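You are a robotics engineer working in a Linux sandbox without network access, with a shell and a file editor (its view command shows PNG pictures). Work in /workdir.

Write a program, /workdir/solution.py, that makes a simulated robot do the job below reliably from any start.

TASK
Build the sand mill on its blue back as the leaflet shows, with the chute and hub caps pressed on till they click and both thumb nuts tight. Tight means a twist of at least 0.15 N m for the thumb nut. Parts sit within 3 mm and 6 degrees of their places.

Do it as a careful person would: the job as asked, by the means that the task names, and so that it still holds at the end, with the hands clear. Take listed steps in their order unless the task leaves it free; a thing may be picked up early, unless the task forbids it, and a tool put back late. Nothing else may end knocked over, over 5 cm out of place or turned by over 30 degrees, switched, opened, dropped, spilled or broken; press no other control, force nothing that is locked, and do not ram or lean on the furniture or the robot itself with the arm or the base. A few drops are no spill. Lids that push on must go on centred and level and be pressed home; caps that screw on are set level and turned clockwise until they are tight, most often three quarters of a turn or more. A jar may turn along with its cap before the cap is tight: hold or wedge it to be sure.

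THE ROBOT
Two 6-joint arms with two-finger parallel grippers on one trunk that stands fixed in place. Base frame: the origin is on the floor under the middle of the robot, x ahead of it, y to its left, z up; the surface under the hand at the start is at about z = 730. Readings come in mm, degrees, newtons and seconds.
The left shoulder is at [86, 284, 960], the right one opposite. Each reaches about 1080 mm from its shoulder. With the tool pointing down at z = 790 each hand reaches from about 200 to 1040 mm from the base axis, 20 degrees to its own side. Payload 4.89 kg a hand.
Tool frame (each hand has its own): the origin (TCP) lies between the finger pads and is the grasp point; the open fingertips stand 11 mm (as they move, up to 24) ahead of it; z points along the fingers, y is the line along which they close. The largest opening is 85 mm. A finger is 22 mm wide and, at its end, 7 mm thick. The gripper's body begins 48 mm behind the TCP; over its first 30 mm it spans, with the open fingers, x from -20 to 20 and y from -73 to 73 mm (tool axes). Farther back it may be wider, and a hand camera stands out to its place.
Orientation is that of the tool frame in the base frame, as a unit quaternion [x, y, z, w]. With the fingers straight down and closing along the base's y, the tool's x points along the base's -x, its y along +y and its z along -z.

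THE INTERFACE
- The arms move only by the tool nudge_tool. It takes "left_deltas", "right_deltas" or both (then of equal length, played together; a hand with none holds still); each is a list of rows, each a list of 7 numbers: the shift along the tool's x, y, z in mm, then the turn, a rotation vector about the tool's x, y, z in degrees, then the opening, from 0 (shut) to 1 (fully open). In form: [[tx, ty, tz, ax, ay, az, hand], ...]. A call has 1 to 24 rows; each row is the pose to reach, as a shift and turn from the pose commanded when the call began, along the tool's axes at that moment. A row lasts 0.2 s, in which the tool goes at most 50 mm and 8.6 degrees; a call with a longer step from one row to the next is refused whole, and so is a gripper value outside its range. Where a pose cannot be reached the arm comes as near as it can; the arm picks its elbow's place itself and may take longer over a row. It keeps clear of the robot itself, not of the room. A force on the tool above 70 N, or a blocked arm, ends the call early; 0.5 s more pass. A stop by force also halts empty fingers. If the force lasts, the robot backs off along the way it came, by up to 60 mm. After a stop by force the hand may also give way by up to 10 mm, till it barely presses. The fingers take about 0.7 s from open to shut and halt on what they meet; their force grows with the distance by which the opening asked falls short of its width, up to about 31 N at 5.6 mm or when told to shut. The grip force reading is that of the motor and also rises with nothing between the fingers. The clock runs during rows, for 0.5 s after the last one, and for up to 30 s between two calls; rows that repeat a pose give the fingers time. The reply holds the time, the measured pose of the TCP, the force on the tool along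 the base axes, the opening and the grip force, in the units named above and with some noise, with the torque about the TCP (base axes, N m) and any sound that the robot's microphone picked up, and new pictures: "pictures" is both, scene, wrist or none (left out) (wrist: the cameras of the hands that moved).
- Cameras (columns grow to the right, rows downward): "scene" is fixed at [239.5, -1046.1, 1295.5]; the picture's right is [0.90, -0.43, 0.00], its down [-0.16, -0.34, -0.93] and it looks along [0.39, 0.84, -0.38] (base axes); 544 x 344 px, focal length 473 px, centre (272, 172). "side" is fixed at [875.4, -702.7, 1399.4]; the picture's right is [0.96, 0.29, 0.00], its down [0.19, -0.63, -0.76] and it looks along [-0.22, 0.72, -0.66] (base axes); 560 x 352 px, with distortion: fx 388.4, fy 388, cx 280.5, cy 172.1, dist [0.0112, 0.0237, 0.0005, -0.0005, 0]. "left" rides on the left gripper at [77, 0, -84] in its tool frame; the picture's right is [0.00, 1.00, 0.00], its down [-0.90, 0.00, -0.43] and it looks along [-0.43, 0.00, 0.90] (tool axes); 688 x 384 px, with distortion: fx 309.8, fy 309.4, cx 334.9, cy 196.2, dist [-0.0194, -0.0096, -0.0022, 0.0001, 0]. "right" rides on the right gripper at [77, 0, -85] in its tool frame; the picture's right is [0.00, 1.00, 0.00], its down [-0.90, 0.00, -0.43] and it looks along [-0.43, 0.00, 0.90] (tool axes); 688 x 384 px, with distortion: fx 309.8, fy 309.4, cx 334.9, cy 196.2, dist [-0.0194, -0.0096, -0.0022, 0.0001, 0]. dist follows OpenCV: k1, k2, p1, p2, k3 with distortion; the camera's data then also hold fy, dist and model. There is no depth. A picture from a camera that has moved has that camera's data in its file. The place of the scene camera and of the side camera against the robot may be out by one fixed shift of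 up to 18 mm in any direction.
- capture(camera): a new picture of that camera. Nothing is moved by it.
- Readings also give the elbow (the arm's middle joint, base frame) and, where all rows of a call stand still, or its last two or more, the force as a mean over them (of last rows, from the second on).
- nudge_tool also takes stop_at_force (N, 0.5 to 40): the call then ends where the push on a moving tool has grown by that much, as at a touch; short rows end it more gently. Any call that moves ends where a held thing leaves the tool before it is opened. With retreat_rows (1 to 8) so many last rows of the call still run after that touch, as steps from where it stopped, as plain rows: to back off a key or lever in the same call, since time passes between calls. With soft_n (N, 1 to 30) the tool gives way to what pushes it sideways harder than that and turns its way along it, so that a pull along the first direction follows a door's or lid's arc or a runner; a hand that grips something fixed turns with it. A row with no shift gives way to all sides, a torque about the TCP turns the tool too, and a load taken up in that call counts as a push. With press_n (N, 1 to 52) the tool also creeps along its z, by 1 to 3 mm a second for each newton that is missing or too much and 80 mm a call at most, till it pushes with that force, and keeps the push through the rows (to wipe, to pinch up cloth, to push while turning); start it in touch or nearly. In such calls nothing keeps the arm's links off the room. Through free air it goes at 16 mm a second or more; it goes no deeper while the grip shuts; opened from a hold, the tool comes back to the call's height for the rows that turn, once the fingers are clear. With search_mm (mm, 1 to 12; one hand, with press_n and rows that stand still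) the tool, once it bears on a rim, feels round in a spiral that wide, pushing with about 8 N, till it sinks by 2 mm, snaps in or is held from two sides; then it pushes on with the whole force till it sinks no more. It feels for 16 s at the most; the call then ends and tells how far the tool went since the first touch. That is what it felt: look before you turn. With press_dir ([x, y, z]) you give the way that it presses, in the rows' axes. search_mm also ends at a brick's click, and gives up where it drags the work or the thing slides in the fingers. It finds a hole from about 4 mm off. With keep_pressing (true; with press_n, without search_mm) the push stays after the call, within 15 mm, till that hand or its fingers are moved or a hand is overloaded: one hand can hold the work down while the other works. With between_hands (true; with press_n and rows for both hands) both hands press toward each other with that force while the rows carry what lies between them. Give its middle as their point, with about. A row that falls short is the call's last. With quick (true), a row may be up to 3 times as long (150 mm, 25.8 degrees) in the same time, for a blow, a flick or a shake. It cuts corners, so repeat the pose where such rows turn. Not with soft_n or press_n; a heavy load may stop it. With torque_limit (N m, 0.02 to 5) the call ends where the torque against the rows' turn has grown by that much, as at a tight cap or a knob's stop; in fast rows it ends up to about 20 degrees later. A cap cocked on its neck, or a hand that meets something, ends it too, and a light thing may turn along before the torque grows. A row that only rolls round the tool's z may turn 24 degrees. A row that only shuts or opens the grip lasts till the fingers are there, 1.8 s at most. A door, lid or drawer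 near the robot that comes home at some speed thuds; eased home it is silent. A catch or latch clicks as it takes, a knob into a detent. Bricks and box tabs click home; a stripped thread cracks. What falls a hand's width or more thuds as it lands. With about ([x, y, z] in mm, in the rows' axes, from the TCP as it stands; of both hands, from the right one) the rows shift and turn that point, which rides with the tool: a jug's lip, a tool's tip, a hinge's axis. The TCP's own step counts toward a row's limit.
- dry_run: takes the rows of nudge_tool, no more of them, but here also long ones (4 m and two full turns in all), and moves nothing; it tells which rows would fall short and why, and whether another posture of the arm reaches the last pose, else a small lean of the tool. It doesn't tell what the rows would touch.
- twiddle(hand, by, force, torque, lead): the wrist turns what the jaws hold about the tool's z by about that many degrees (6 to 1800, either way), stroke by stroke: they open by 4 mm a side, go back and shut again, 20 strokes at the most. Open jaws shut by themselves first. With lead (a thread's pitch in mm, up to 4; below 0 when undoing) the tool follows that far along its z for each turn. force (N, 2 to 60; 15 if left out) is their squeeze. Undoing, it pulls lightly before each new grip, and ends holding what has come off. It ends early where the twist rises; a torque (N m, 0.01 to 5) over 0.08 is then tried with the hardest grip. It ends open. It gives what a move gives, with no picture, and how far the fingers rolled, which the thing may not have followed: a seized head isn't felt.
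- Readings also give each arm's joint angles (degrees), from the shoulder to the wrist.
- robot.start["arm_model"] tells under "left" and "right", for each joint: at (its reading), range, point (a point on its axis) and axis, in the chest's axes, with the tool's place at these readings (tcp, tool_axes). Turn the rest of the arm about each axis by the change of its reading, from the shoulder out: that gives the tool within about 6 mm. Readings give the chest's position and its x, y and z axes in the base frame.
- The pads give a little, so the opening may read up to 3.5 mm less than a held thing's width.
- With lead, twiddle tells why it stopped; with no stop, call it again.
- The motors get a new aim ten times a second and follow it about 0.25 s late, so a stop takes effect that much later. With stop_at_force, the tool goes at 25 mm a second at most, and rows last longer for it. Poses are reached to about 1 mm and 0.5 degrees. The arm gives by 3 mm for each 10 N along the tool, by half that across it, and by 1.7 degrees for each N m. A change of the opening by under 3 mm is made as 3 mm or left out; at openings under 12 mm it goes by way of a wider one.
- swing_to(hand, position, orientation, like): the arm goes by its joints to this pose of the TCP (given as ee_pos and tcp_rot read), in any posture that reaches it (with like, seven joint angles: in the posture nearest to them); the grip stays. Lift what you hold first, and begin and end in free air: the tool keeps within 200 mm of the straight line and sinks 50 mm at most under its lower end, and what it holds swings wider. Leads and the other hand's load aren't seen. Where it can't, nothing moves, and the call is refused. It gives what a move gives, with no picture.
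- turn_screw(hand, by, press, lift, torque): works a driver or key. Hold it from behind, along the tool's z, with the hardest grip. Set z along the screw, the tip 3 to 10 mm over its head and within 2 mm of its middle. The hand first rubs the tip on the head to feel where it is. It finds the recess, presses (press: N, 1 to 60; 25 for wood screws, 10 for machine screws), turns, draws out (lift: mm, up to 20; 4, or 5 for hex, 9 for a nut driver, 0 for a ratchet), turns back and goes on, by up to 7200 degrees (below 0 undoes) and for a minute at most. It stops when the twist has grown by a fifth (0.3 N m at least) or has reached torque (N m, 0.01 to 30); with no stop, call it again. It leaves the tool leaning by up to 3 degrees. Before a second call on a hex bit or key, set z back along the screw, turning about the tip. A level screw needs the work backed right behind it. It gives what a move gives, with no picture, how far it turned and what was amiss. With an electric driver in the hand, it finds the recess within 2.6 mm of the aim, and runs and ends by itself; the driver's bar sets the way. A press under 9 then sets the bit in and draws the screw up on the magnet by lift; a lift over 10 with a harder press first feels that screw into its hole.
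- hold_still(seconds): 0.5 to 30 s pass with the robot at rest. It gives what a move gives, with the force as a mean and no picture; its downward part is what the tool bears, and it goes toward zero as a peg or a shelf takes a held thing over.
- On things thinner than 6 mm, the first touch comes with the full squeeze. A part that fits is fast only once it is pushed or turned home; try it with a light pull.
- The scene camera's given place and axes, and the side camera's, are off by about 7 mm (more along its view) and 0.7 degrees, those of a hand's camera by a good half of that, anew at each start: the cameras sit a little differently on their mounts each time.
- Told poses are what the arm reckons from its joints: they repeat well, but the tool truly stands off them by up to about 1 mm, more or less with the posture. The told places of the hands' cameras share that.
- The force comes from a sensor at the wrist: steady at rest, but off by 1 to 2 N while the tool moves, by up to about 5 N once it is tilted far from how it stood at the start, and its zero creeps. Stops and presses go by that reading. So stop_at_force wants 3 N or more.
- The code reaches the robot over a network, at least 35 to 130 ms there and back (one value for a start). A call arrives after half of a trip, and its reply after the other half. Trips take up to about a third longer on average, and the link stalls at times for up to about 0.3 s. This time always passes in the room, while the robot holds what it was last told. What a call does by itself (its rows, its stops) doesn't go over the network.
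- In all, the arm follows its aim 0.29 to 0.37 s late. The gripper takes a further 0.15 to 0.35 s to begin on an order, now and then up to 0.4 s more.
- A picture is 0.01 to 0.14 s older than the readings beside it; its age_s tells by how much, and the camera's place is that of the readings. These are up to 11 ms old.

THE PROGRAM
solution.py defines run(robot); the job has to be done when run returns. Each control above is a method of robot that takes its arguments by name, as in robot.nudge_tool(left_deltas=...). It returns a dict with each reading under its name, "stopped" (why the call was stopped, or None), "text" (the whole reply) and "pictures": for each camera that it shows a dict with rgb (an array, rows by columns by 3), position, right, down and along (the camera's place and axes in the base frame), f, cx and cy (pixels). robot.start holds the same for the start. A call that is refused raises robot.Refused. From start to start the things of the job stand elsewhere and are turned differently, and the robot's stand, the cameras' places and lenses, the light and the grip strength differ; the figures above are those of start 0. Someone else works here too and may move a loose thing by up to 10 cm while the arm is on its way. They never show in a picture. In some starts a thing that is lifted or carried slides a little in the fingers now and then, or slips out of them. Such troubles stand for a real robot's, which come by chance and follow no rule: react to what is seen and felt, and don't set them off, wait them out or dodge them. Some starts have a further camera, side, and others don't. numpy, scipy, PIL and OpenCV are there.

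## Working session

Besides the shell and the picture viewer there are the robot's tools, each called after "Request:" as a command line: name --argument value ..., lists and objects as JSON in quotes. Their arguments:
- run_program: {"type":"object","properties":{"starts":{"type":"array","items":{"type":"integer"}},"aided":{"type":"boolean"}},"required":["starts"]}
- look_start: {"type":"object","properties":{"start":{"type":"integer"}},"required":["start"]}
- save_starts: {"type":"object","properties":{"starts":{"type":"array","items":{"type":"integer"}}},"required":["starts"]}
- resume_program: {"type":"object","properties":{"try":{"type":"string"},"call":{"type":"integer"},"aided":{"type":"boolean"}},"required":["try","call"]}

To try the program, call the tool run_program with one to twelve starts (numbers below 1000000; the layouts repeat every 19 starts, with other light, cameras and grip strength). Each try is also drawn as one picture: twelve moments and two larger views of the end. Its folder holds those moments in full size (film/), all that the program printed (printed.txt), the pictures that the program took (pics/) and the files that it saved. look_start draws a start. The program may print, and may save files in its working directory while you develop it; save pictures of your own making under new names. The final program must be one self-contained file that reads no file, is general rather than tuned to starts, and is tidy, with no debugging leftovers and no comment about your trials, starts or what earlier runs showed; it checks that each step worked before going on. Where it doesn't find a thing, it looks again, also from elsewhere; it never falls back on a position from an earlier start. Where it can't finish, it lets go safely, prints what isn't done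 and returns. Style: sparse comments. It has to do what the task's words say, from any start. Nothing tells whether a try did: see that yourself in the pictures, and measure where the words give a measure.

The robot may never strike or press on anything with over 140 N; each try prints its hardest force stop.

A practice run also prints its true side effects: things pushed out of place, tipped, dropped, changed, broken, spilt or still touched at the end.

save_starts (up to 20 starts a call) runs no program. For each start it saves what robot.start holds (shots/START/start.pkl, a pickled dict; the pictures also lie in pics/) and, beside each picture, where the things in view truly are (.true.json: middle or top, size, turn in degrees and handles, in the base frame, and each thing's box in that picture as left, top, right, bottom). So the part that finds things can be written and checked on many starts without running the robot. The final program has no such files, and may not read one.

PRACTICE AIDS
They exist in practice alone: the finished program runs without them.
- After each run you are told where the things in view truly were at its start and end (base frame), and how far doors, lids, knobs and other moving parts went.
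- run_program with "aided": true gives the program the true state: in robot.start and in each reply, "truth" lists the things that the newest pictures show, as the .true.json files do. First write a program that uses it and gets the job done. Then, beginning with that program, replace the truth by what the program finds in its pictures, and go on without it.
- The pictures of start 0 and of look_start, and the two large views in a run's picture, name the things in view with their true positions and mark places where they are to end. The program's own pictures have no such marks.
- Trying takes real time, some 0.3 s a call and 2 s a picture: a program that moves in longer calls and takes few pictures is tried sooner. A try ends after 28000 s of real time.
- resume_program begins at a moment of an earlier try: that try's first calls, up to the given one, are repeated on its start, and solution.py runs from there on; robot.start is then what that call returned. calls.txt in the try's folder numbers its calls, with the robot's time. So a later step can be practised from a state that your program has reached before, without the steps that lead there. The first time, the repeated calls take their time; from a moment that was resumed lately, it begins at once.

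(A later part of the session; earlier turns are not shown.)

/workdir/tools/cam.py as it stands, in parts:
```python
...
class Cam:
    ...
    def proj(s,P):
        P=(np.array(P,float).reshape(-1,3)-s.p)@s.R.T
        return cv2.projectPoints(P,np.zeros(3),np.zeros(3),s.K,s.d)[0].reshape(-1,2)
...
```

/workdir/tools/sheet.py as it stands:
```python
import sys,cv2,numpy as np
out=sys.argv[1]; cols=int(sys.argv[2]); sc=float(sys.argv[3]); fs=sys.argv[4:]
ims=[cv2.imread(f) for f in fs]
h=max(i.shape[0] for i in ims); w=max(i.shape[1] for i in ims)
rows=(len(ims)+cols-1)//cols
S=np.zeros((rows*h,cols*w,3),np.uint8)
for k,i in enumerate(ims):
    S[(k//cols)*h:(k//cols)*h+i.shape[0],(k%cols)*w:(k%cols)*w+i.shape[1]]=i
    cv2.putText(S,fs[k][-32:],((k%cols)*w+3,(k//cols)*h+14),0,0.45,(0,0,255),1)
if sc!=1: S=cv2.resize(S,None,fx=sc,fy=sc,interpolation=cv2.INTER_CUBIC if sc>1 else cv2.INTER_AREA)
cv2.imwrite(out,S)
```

View /workdir/v/a.png

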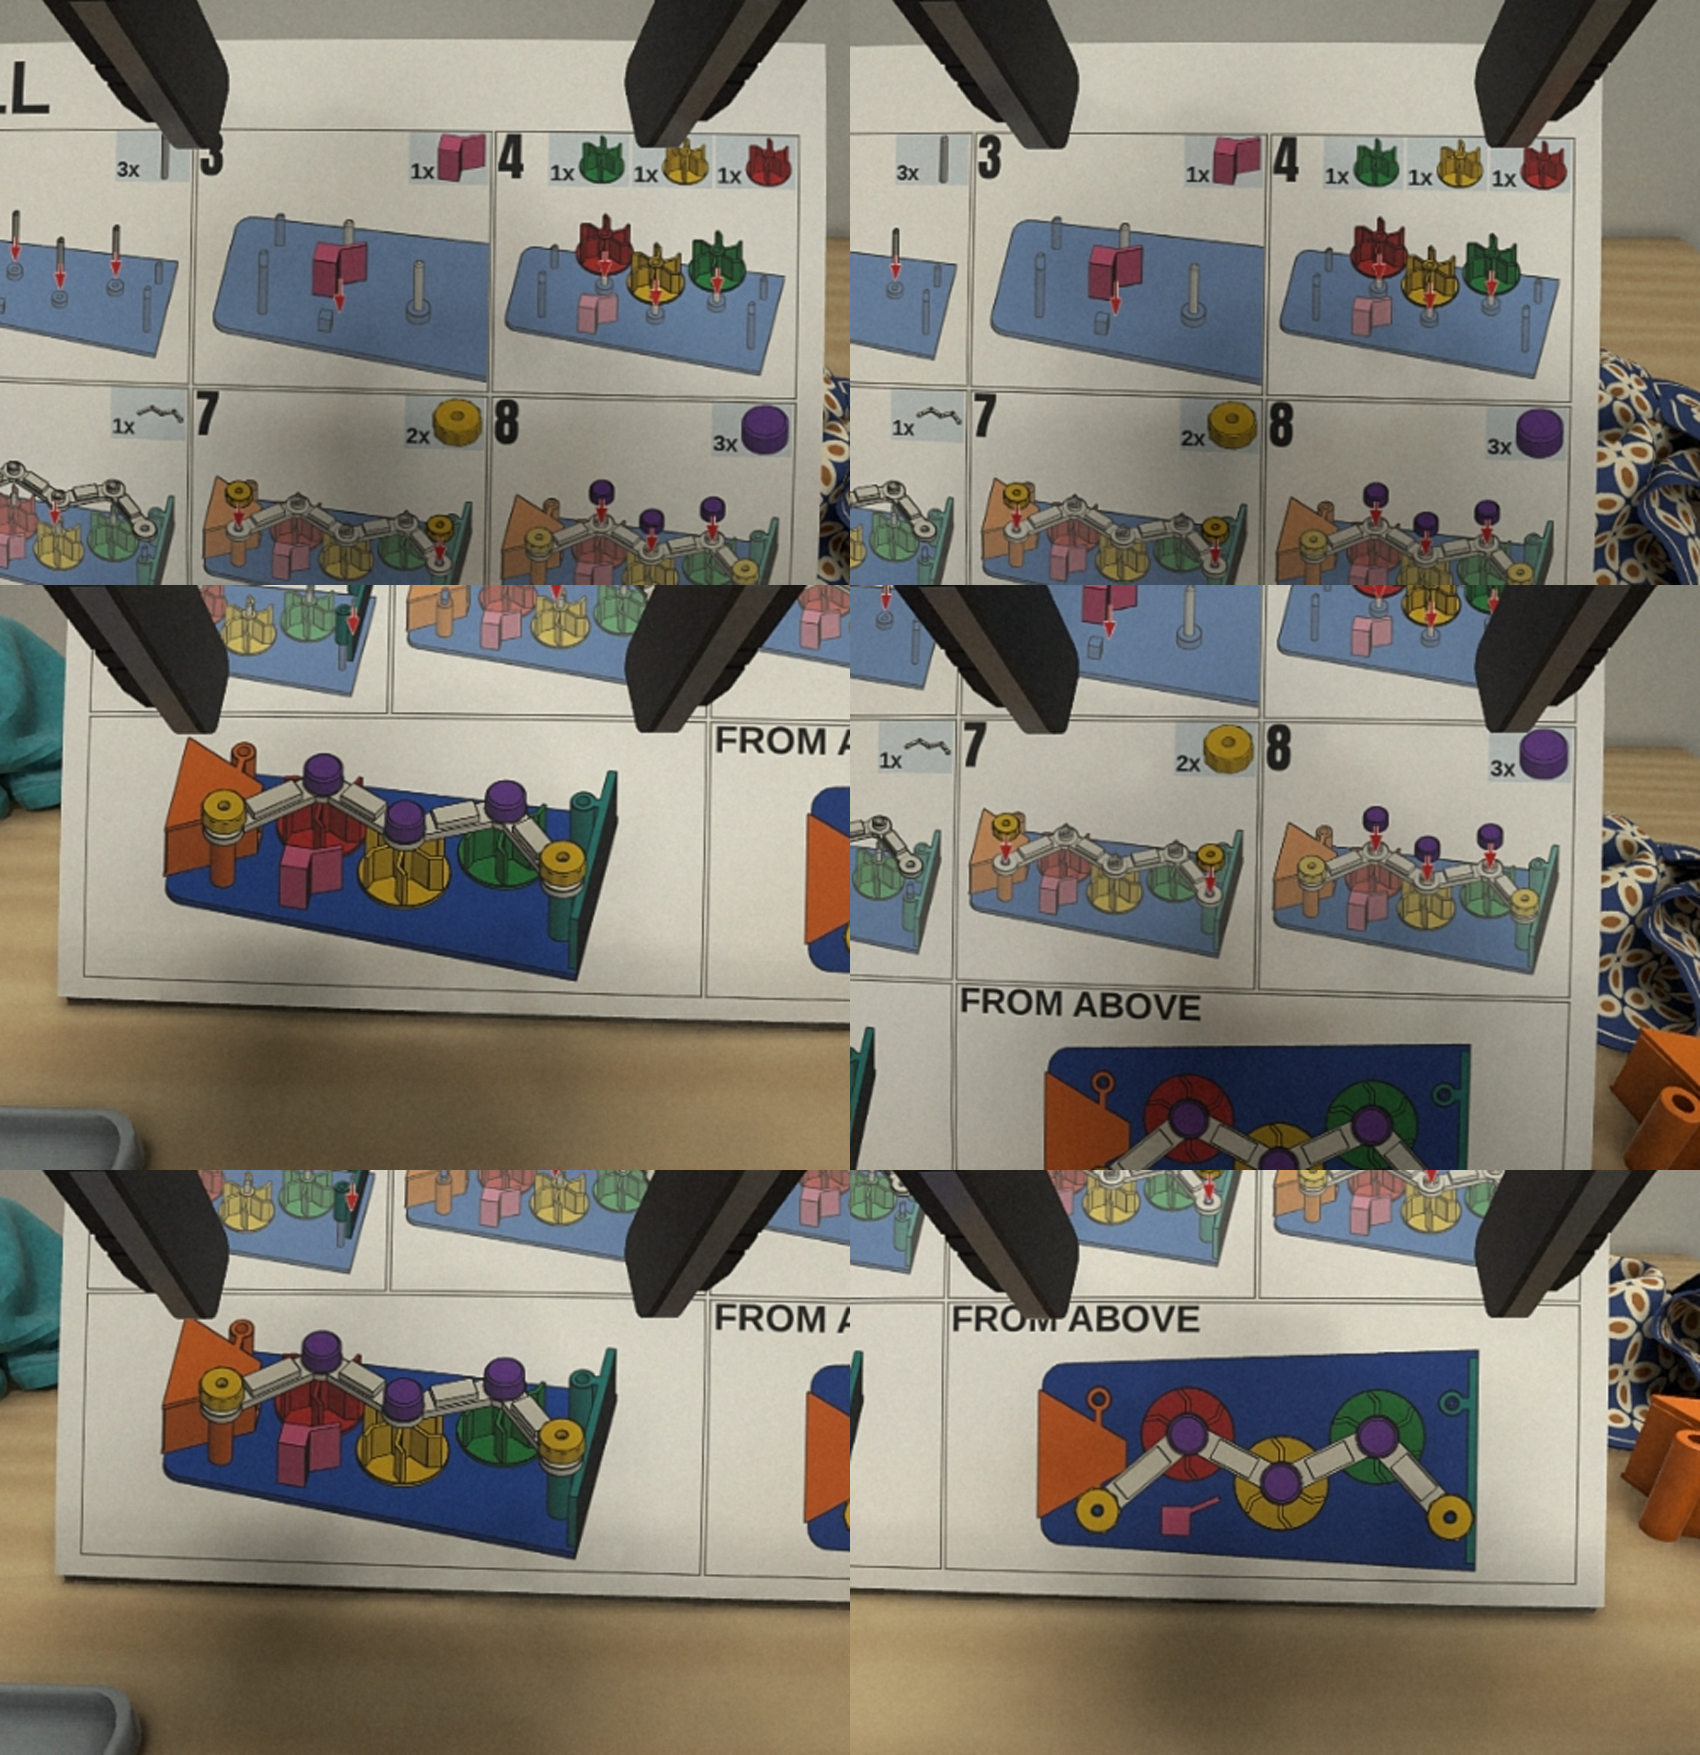

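```bash
cd /workdir; P=runs/004_start0/pics; python3 tools/sheet.py v/a.png 2 1.3 $P/012_right.png $P/014_right.png $P/015_right.png $P/016_right.png $P/018_right.png $P/019_right.png $P/021_right.png $P/024_right.png
```

```text
(no output)
```

View /workdir/v/a.png

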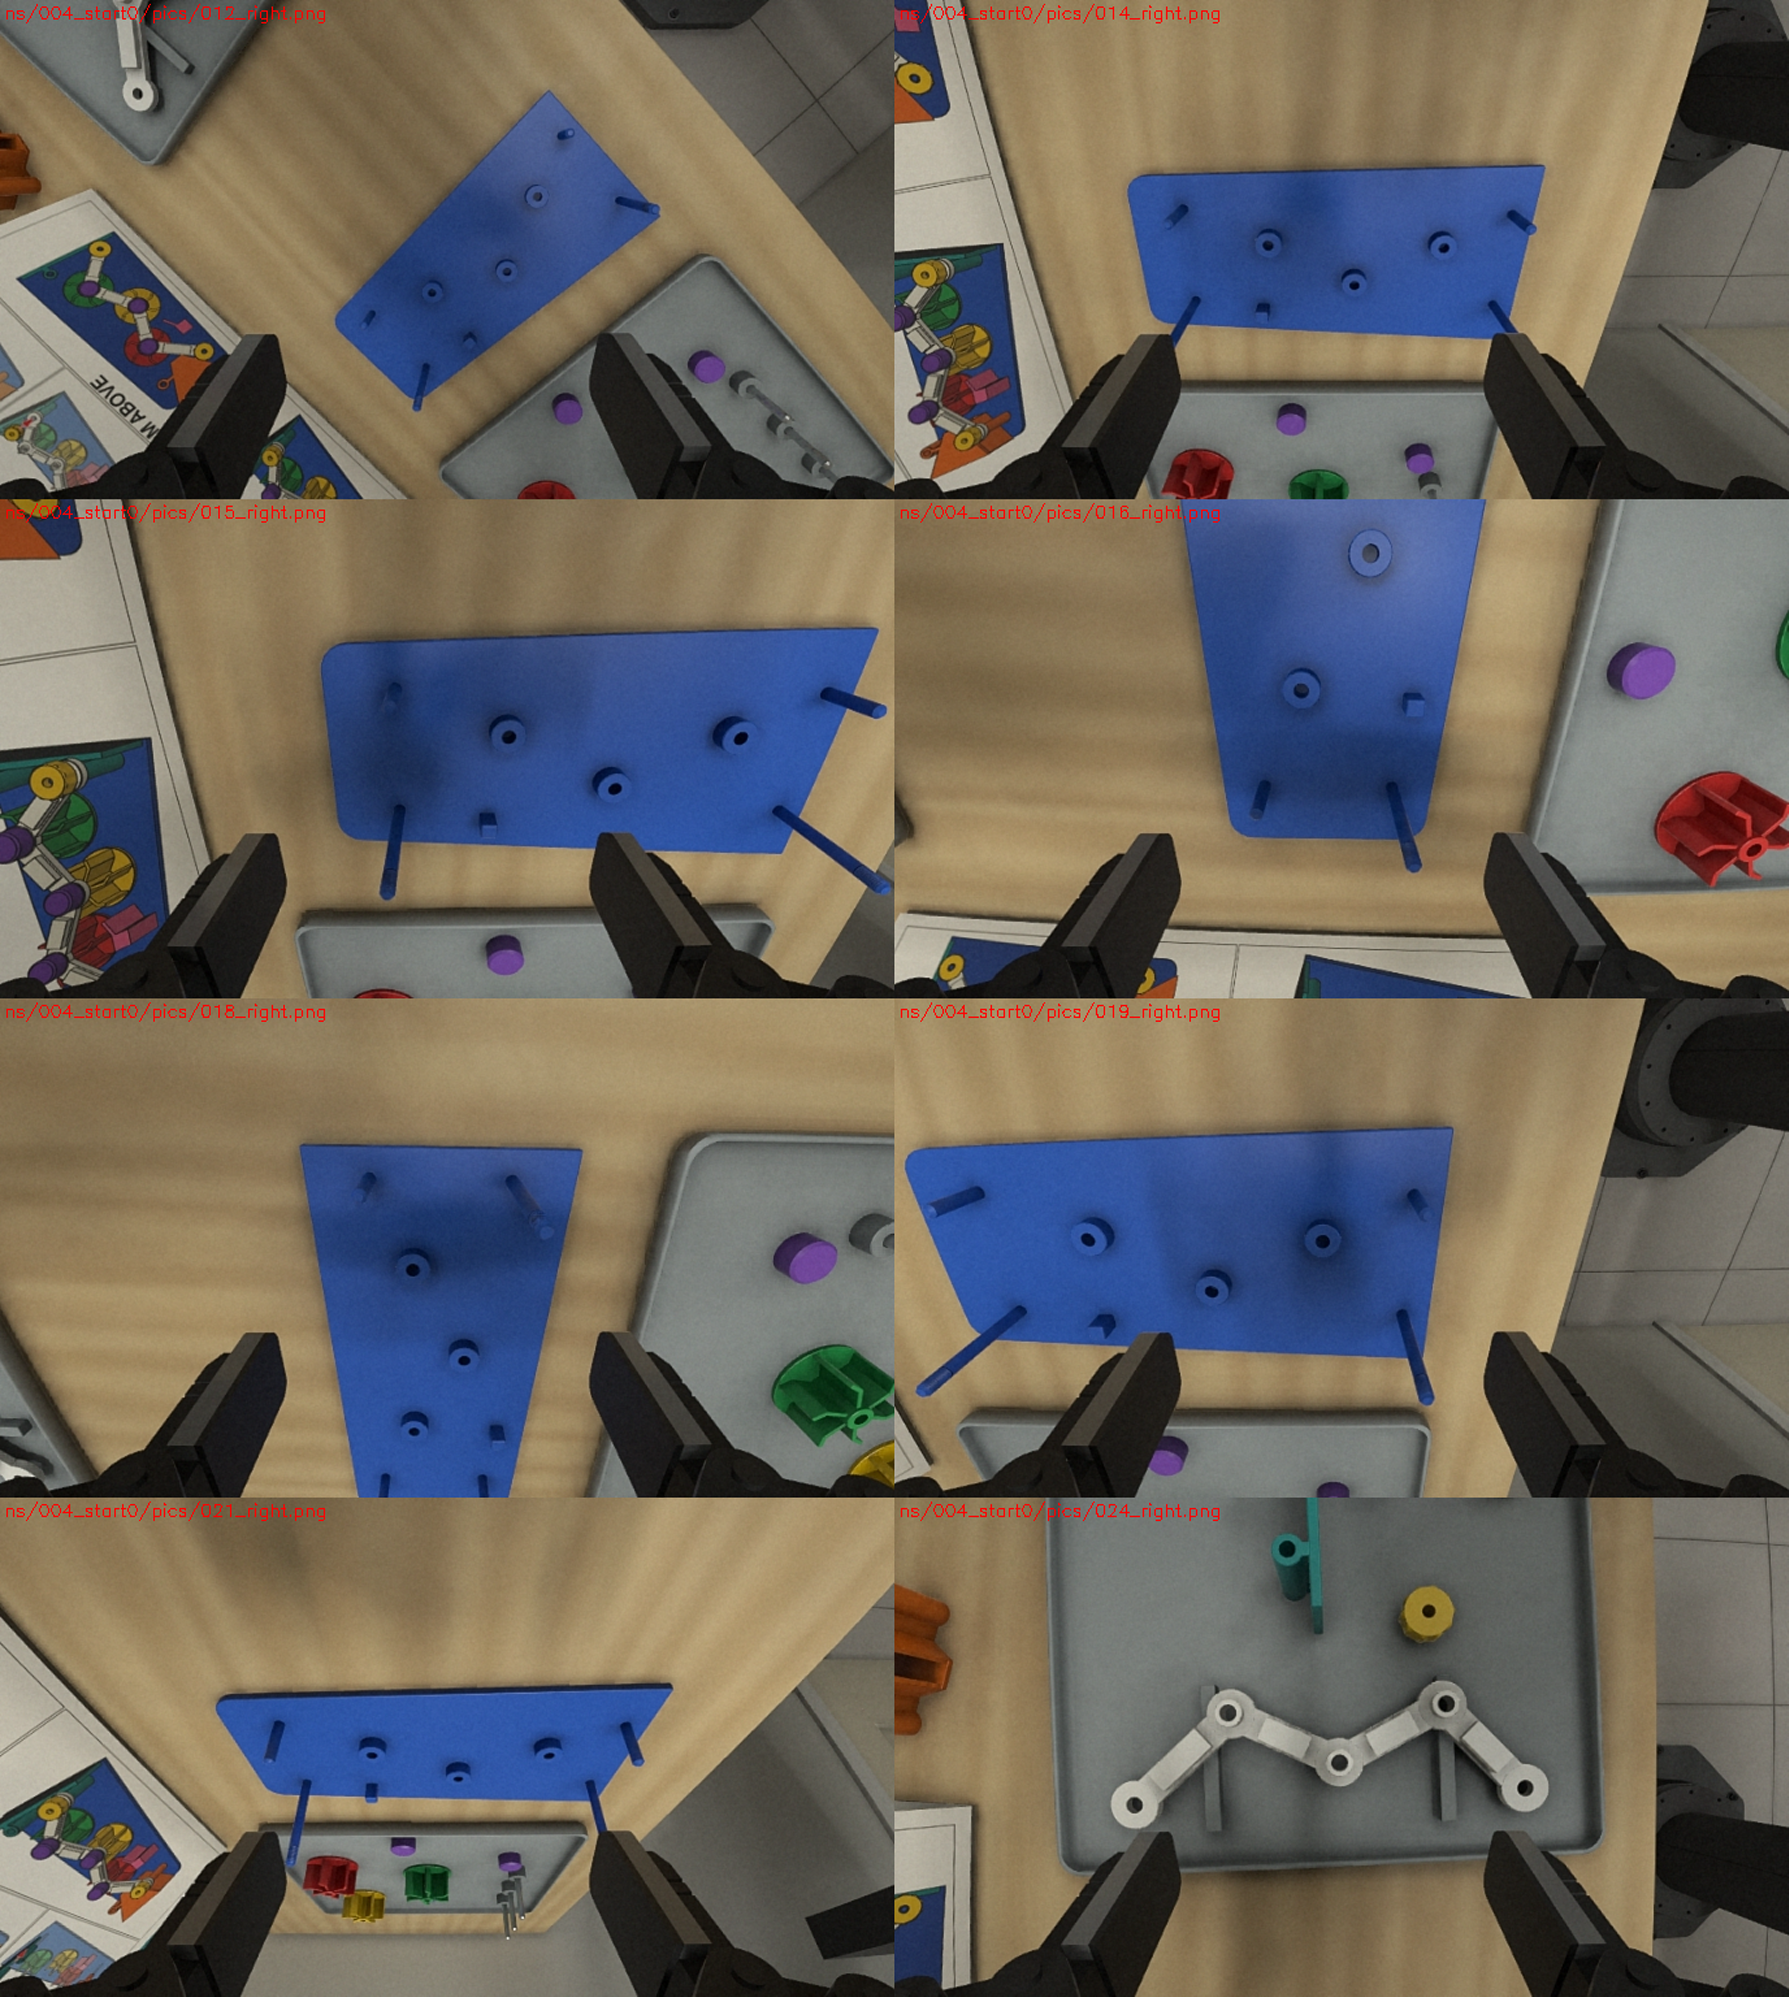

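```bash
cd /workdir; P=runs/004_start0/pics; python3 tools/sheet.py v/a.png 3 1 $(for i in 025 027 028 030 031 032 034 035 037 038 040 041; do echo $P/${i}_right.png; done); python3 tools/sheet.py v/b.png 3 1 $(for i in 044 045 047 048 049; do echo $P/${i}_right.png; done) $P/05*_left.png $P/06*_left.png
```

```text
(no output)
```

View /workdir/v/a.png

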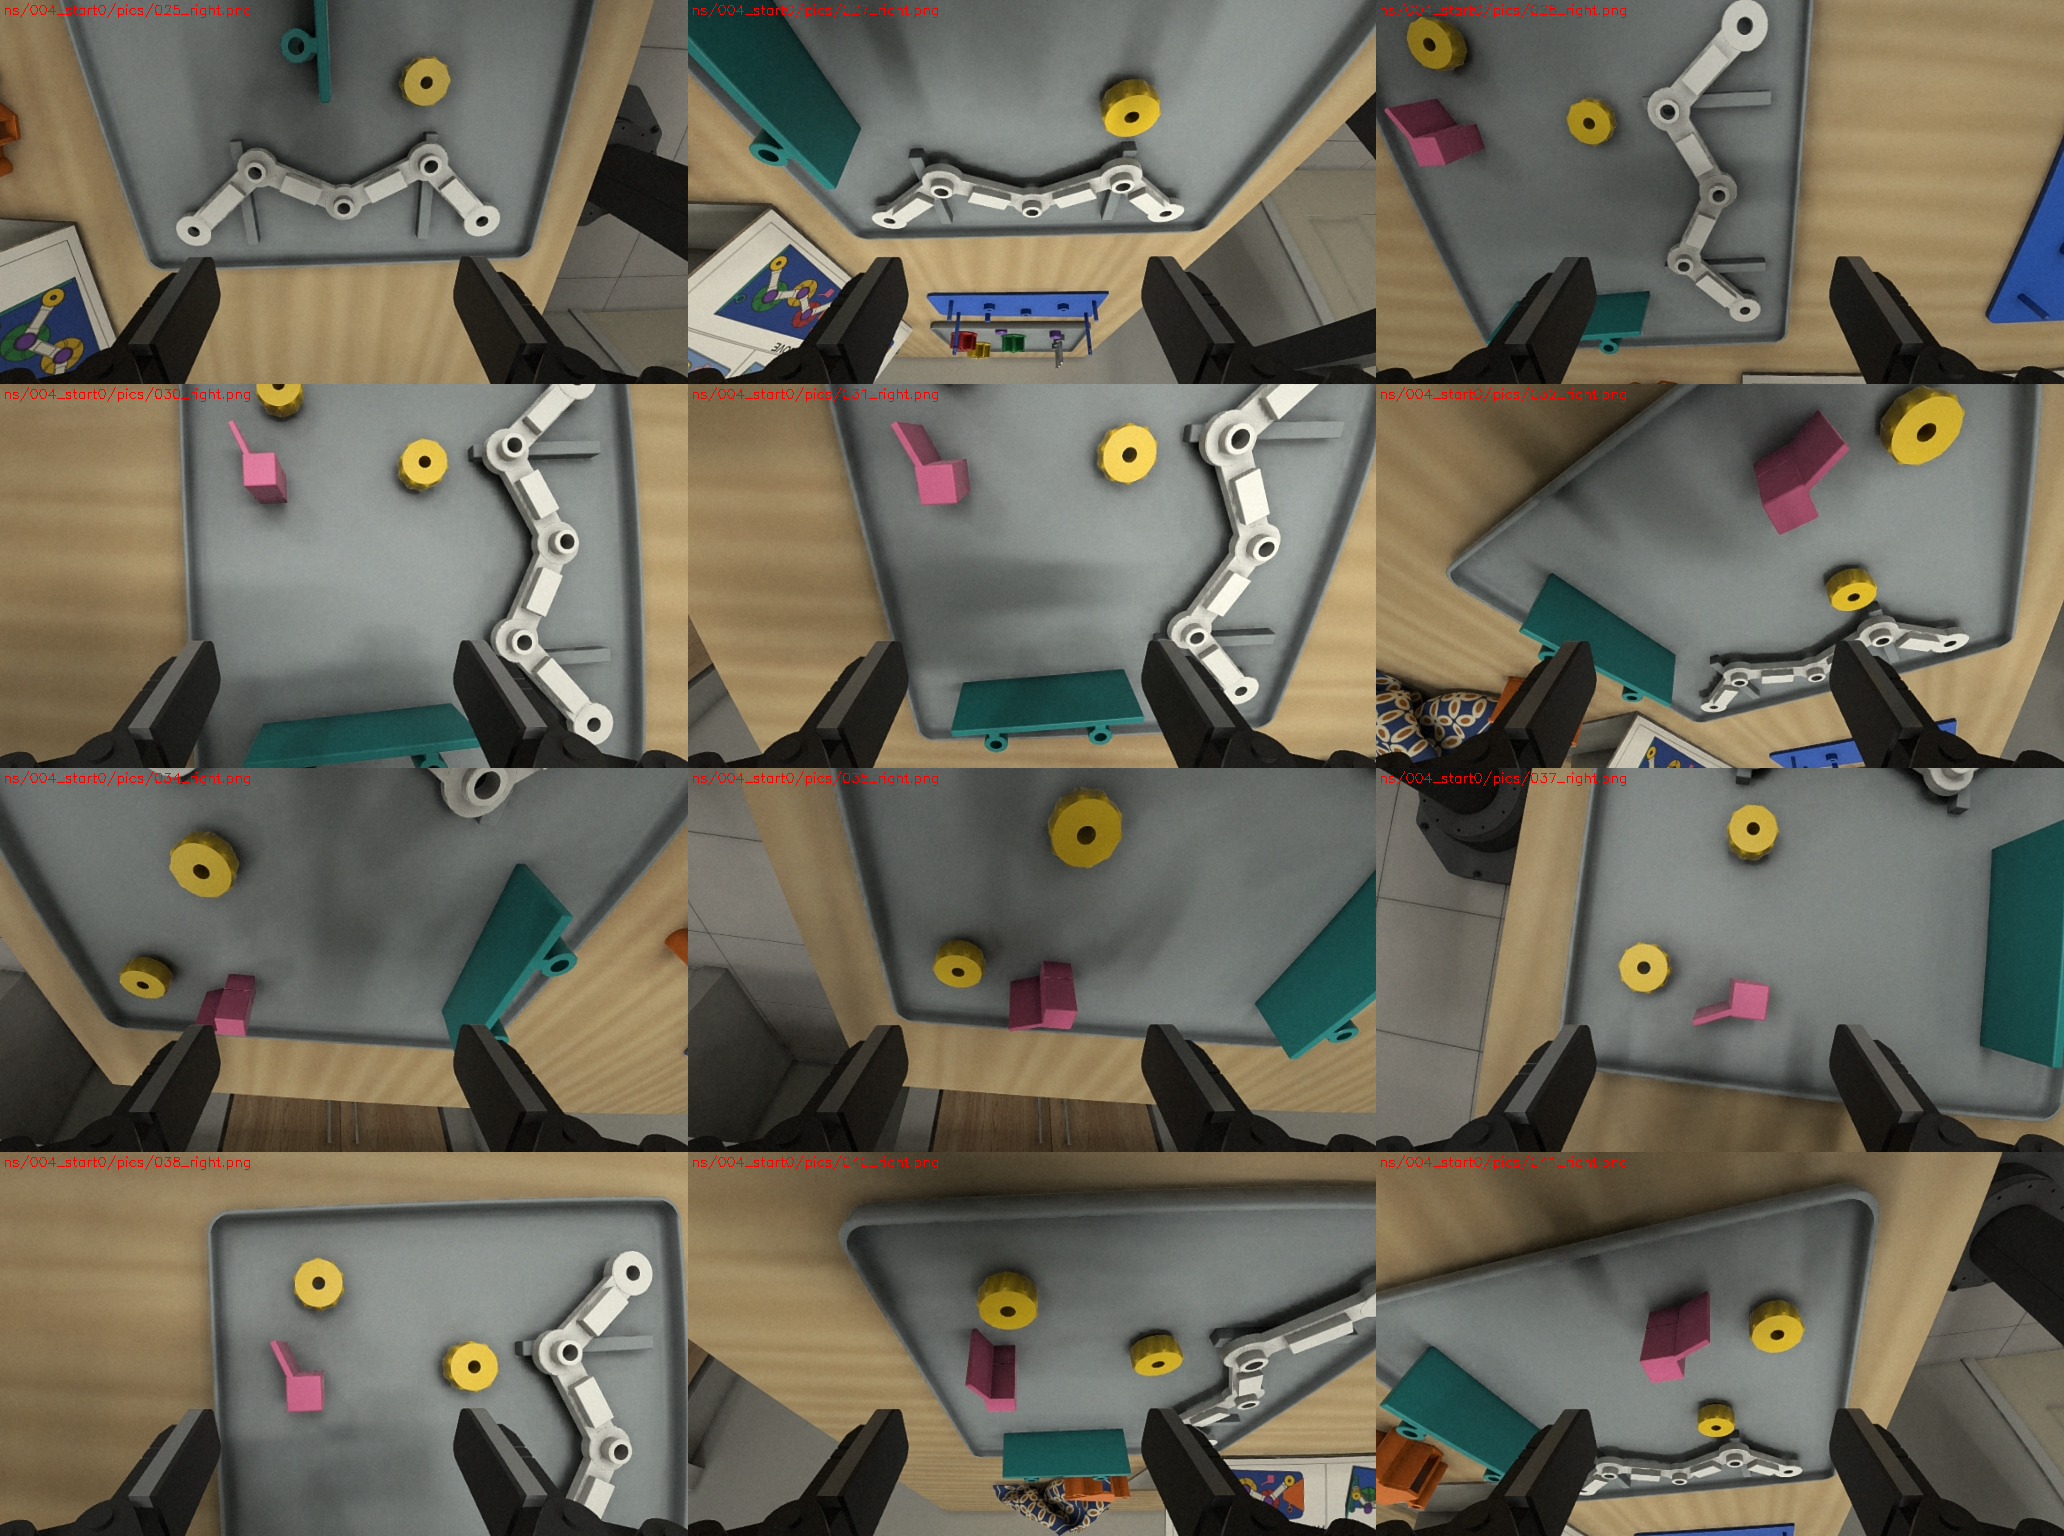

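View /workdir/v/b.png

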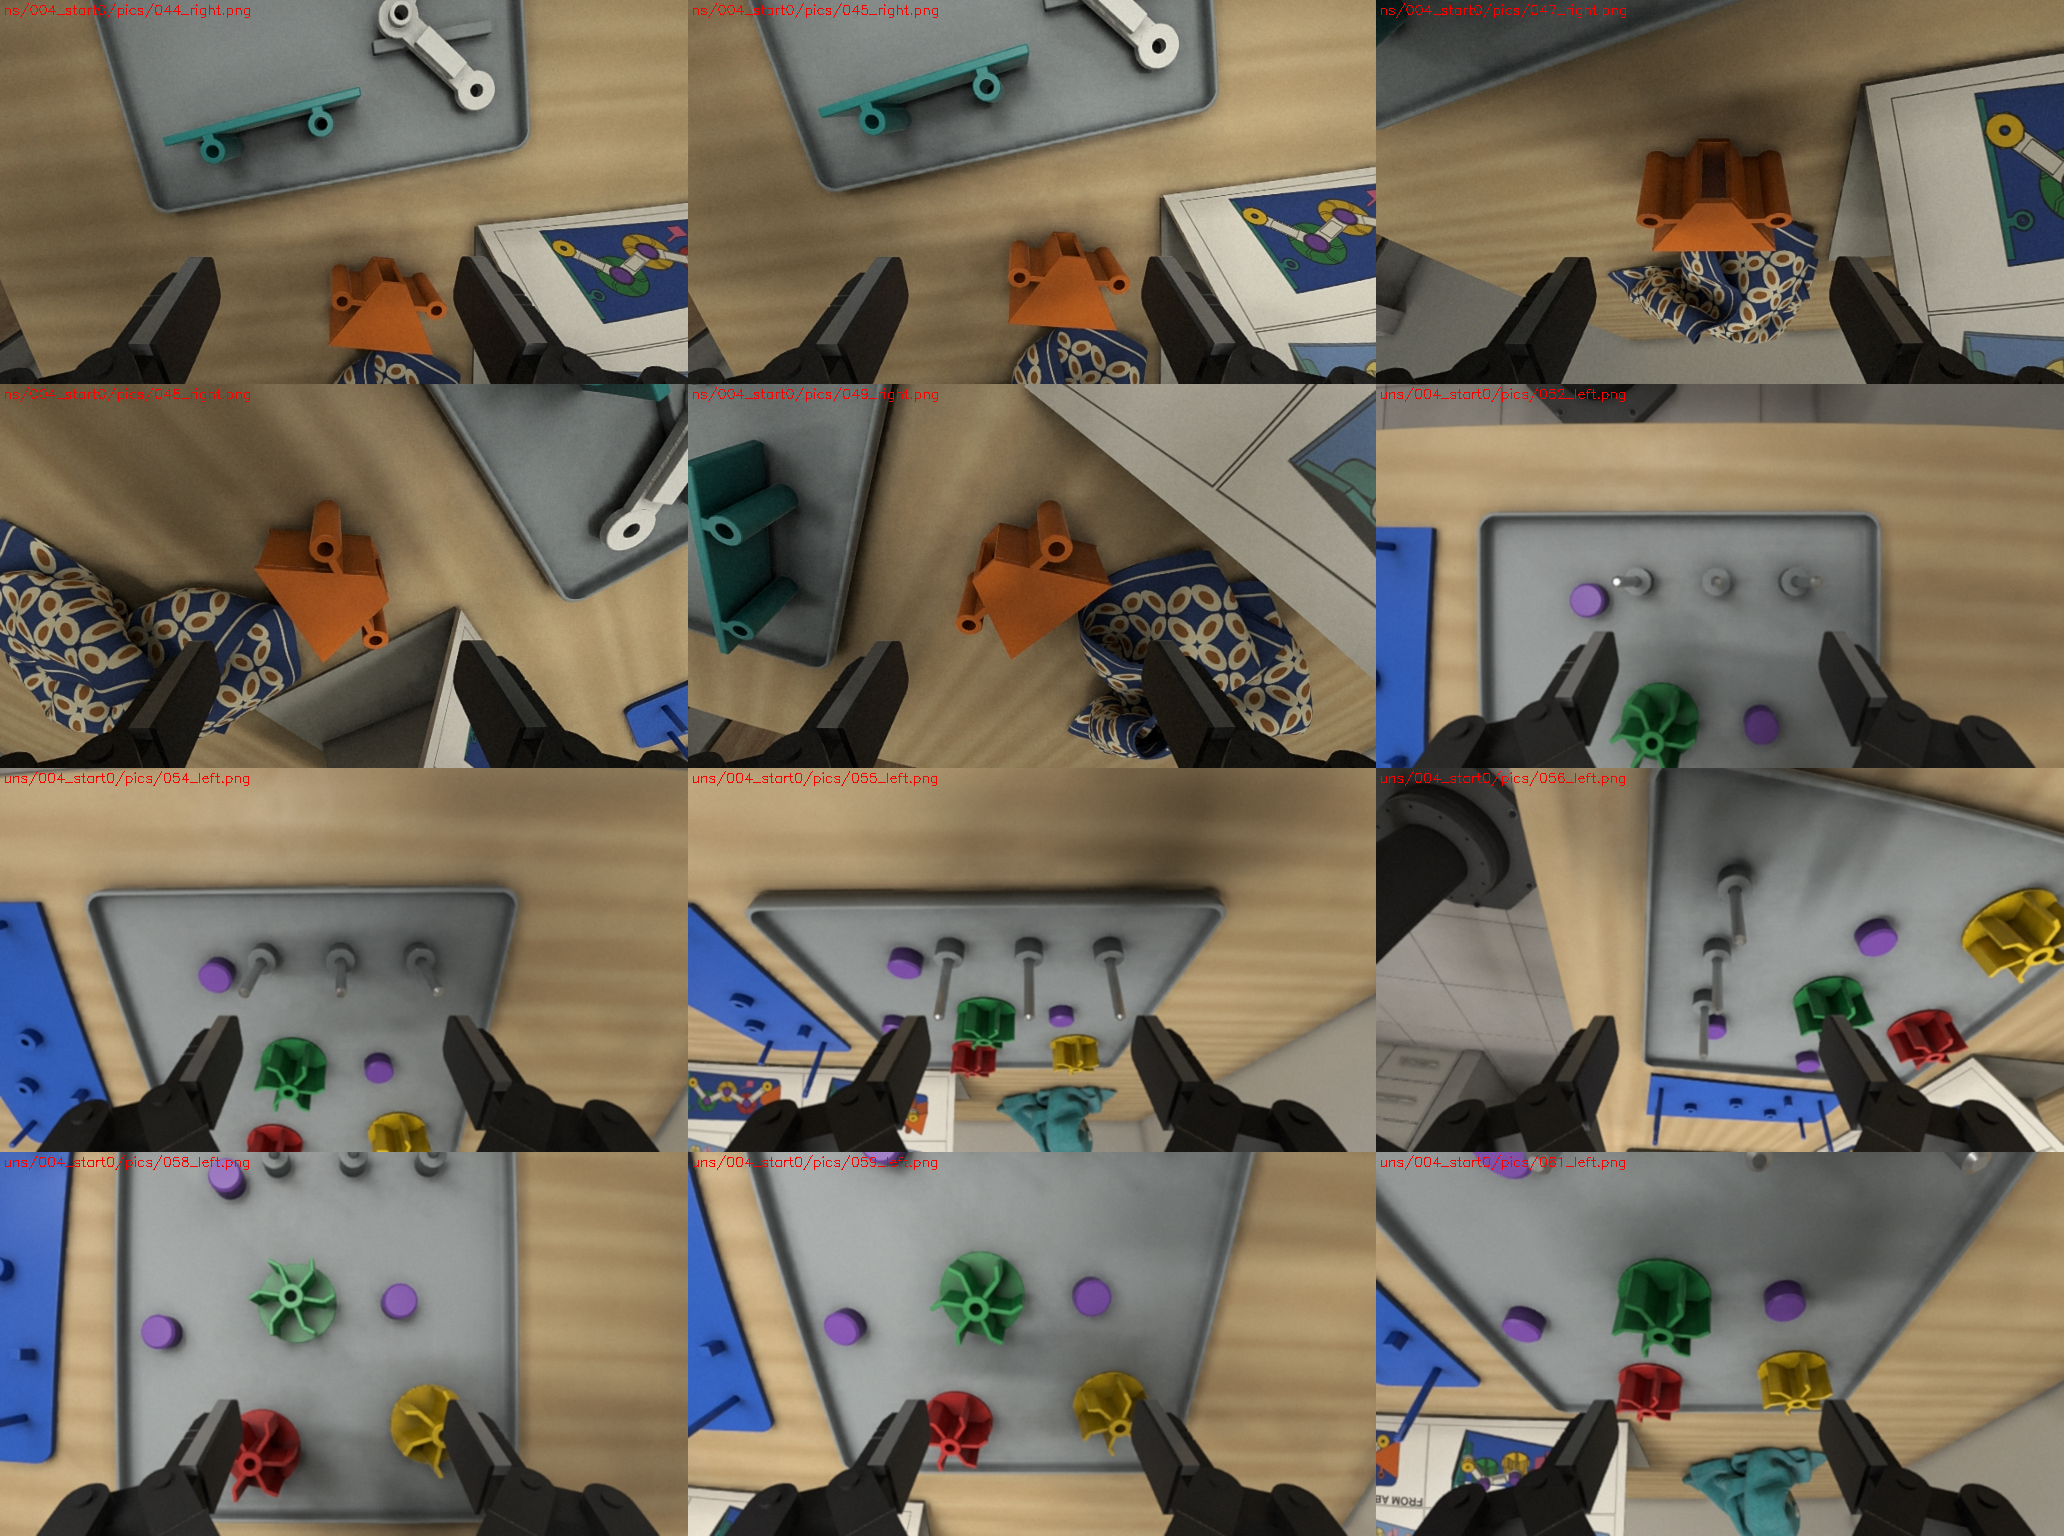

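```bash
cd /workdir; cat runs/004_start0/pics/052_left.json; echo; cat runs/004_start0/pics/038_right.json; python3 - <<'E'
import sys; sys.path.insert(0,'tools')
from cam import *
T=json.load(open('shots/0/pics/000_left.true.json'))['things']
out=[]
for f in ['052_left','058_left','054_left','038_right']:
    c=Cam(f'runs/004_start0/pics/{f}.png'); im=c.img.copy()
    for t in T:
        P=[*t['centre'][:2],t['foot_top_z'][1]]
        u=c.proj(P)[0]
        if abs(u).max()<2000: cv2.drawMarker(im,tuple(int(round(x)) for x in u),(0,0,255),0,9,1)
    for sg in(-1,1):
        pass
    out.append(im)
cv2.imwrite('v/a.png',np.vstack([np.hstack(out[:2]),np.hstack(out[2:])]))
E
python3 tools/sheet.py v/b.png 4 0.7 $(for s in 1 2 3 4 5 6 7 8; do echo shots/$s/pics/000_left.png shots/$s/pics/000_right.png; done); for s in 1 2 3 4; do cat shots/$s/pics/000_left.json; echo;  cat shots/$s/pics/000_right.json; echo; done
```

```text
{"position": [677.5, 338.8, 930.6], "right": [-0.0038, 1.0, 0.0013], "down": [1.0, 0.0038, 0.0006], "along": [0.0006, 0.0013, -1.0], "f": 309.8, "cx": 334.9, "cy": 196.2, "fy": 309.4, "dist": [-0.0194, -0.0096, -0.0022, 0.0001, 0], "model": "radial", "age_s": 0.046}
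{"position": [690.4, -349.7, 916.2], "right": [-0.0001, 1.0, 0.0055], "down": [1.0, 0.0001, 0.0003], "along": [0.0003, 0.0055, -1.0], "f": 309.8, "cx": 334.9, "cy": 196.2, "fy": 309.4, "dist": [-0.0194, -0.0096, -0.0022, 0.0001, 0], "model": "radial", "age_s": 0.04}{"position": [467.5, 274.7, 1117.0], "right": [0.0021, 1.0, -0.0016], "down": [0.9027, -0.0012, 0.4301], "along": [0.4301, -0.0024, -0.9027], "f": 309.8, "cx": 334.9, "cy": 196.2, "fy": 309.4, "dist": [-0.0194, -0.0096, -0.0022, 0.0001, 0], "model": "radial", "age_s": 0.037}
{"position": [470.9, -117.1, 1107.5], "right": [0.0003, 1.0, -0.0005], "down": [0.9023, 0.0001, 0.4311], "along": [0.4311, -0.0006, -0.9023], "f": 309.8, "cx": 334.9, "cy": 196.2, "fy": 309.4, "dist": [-0.0194, -0.0096, -0.0022, 0.0001, 0], "model": "radial", "age_s": 0.037}
{"position": [532.6, 253.5, 1118.0], "right": [-0.0012, 1.0, -0.0006], "down": [0.9026, 0.0013, 0.4306], "along": [0.4306, -0.0001, -0.9026], "f": 309.8, "cx": 334.9, "cy": 196.2, "fy": 309.4, "dist": [-0.0194, -0.0096, -0.0022, 0.0001, 0], "model": "radial", "age_s": 0.045}
{"position": [563.9, -288.8, 1078.0], "right": [-0.0002, 1.0, -0.0007], "down": [0.9023, 0.0004, 0.4311], "along": [0.4311, -0.0006, -0.9023], "f": 309.8, "cx": 334.9, "cy": 196.2, "fy": 309.4, "dist": [-0.0194, -0.0096, -0.0022, 0.0001, 0], "model": "radial", "age_s": 0.031}
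{"position": [127.6, 792.4, 1135.1], "right": [-0.0, 1.0, -0.0008], "down": [0.9028, 0.0003, 0.43], "along": [0.43, -0.0007, -0.9028], "f": 309.8, "cx": 334.9, "cy": 196.2, "fy": 309.4, "dist": [-0.0194, -0.0096, -0.0022, 0.0001, 0], "model": "radial", "age_s": 0.038}
{"position": [390.8, 75.8, 1092.5], "right": [-0.001, 1.0, 0.0012], "down": [0.9025, 0.0004, 0.4306], "along": [0.4306, 0.0016, -0.9025], "f": 309.8, "cx": 334.9, "cy": 196.2, "fy": 309.4, "dist": [-0.0194, -0.0096, -0.0022, 0.0001, 0], "model": "radial", "age_s": 0.048}
{"position": [476.1, 303.5, 1062.3], "right": [-0.0002, 1.0, 0.0013], "down": [0.902, -0.0004, 0.4318], "along": [0.4318, 0.0013, -0.902], "f": 309.8, "cx": 334.9, "cy": 196.2, "fy": 309.4, "dist": [-0.0194, -0.0096, -0.0022, 0.0001, 0], "model": "radial", "age_s": 0.091}
{"position": [561.4, -183.9, 1057.9], "right": [-0.0004, 1.0, 0.0009], "down": [0.903, 0.0, 0.4296], "along": [0.4296, 0.001, -0.903], "f": 309.8, "cx": 334.9, "cy": 196.2, "fy": 309.4, "dist": [-0.0194, -0.0096, -0.0022, 0.0001, 0], "model": "radial", "age_s": 0.107}
```

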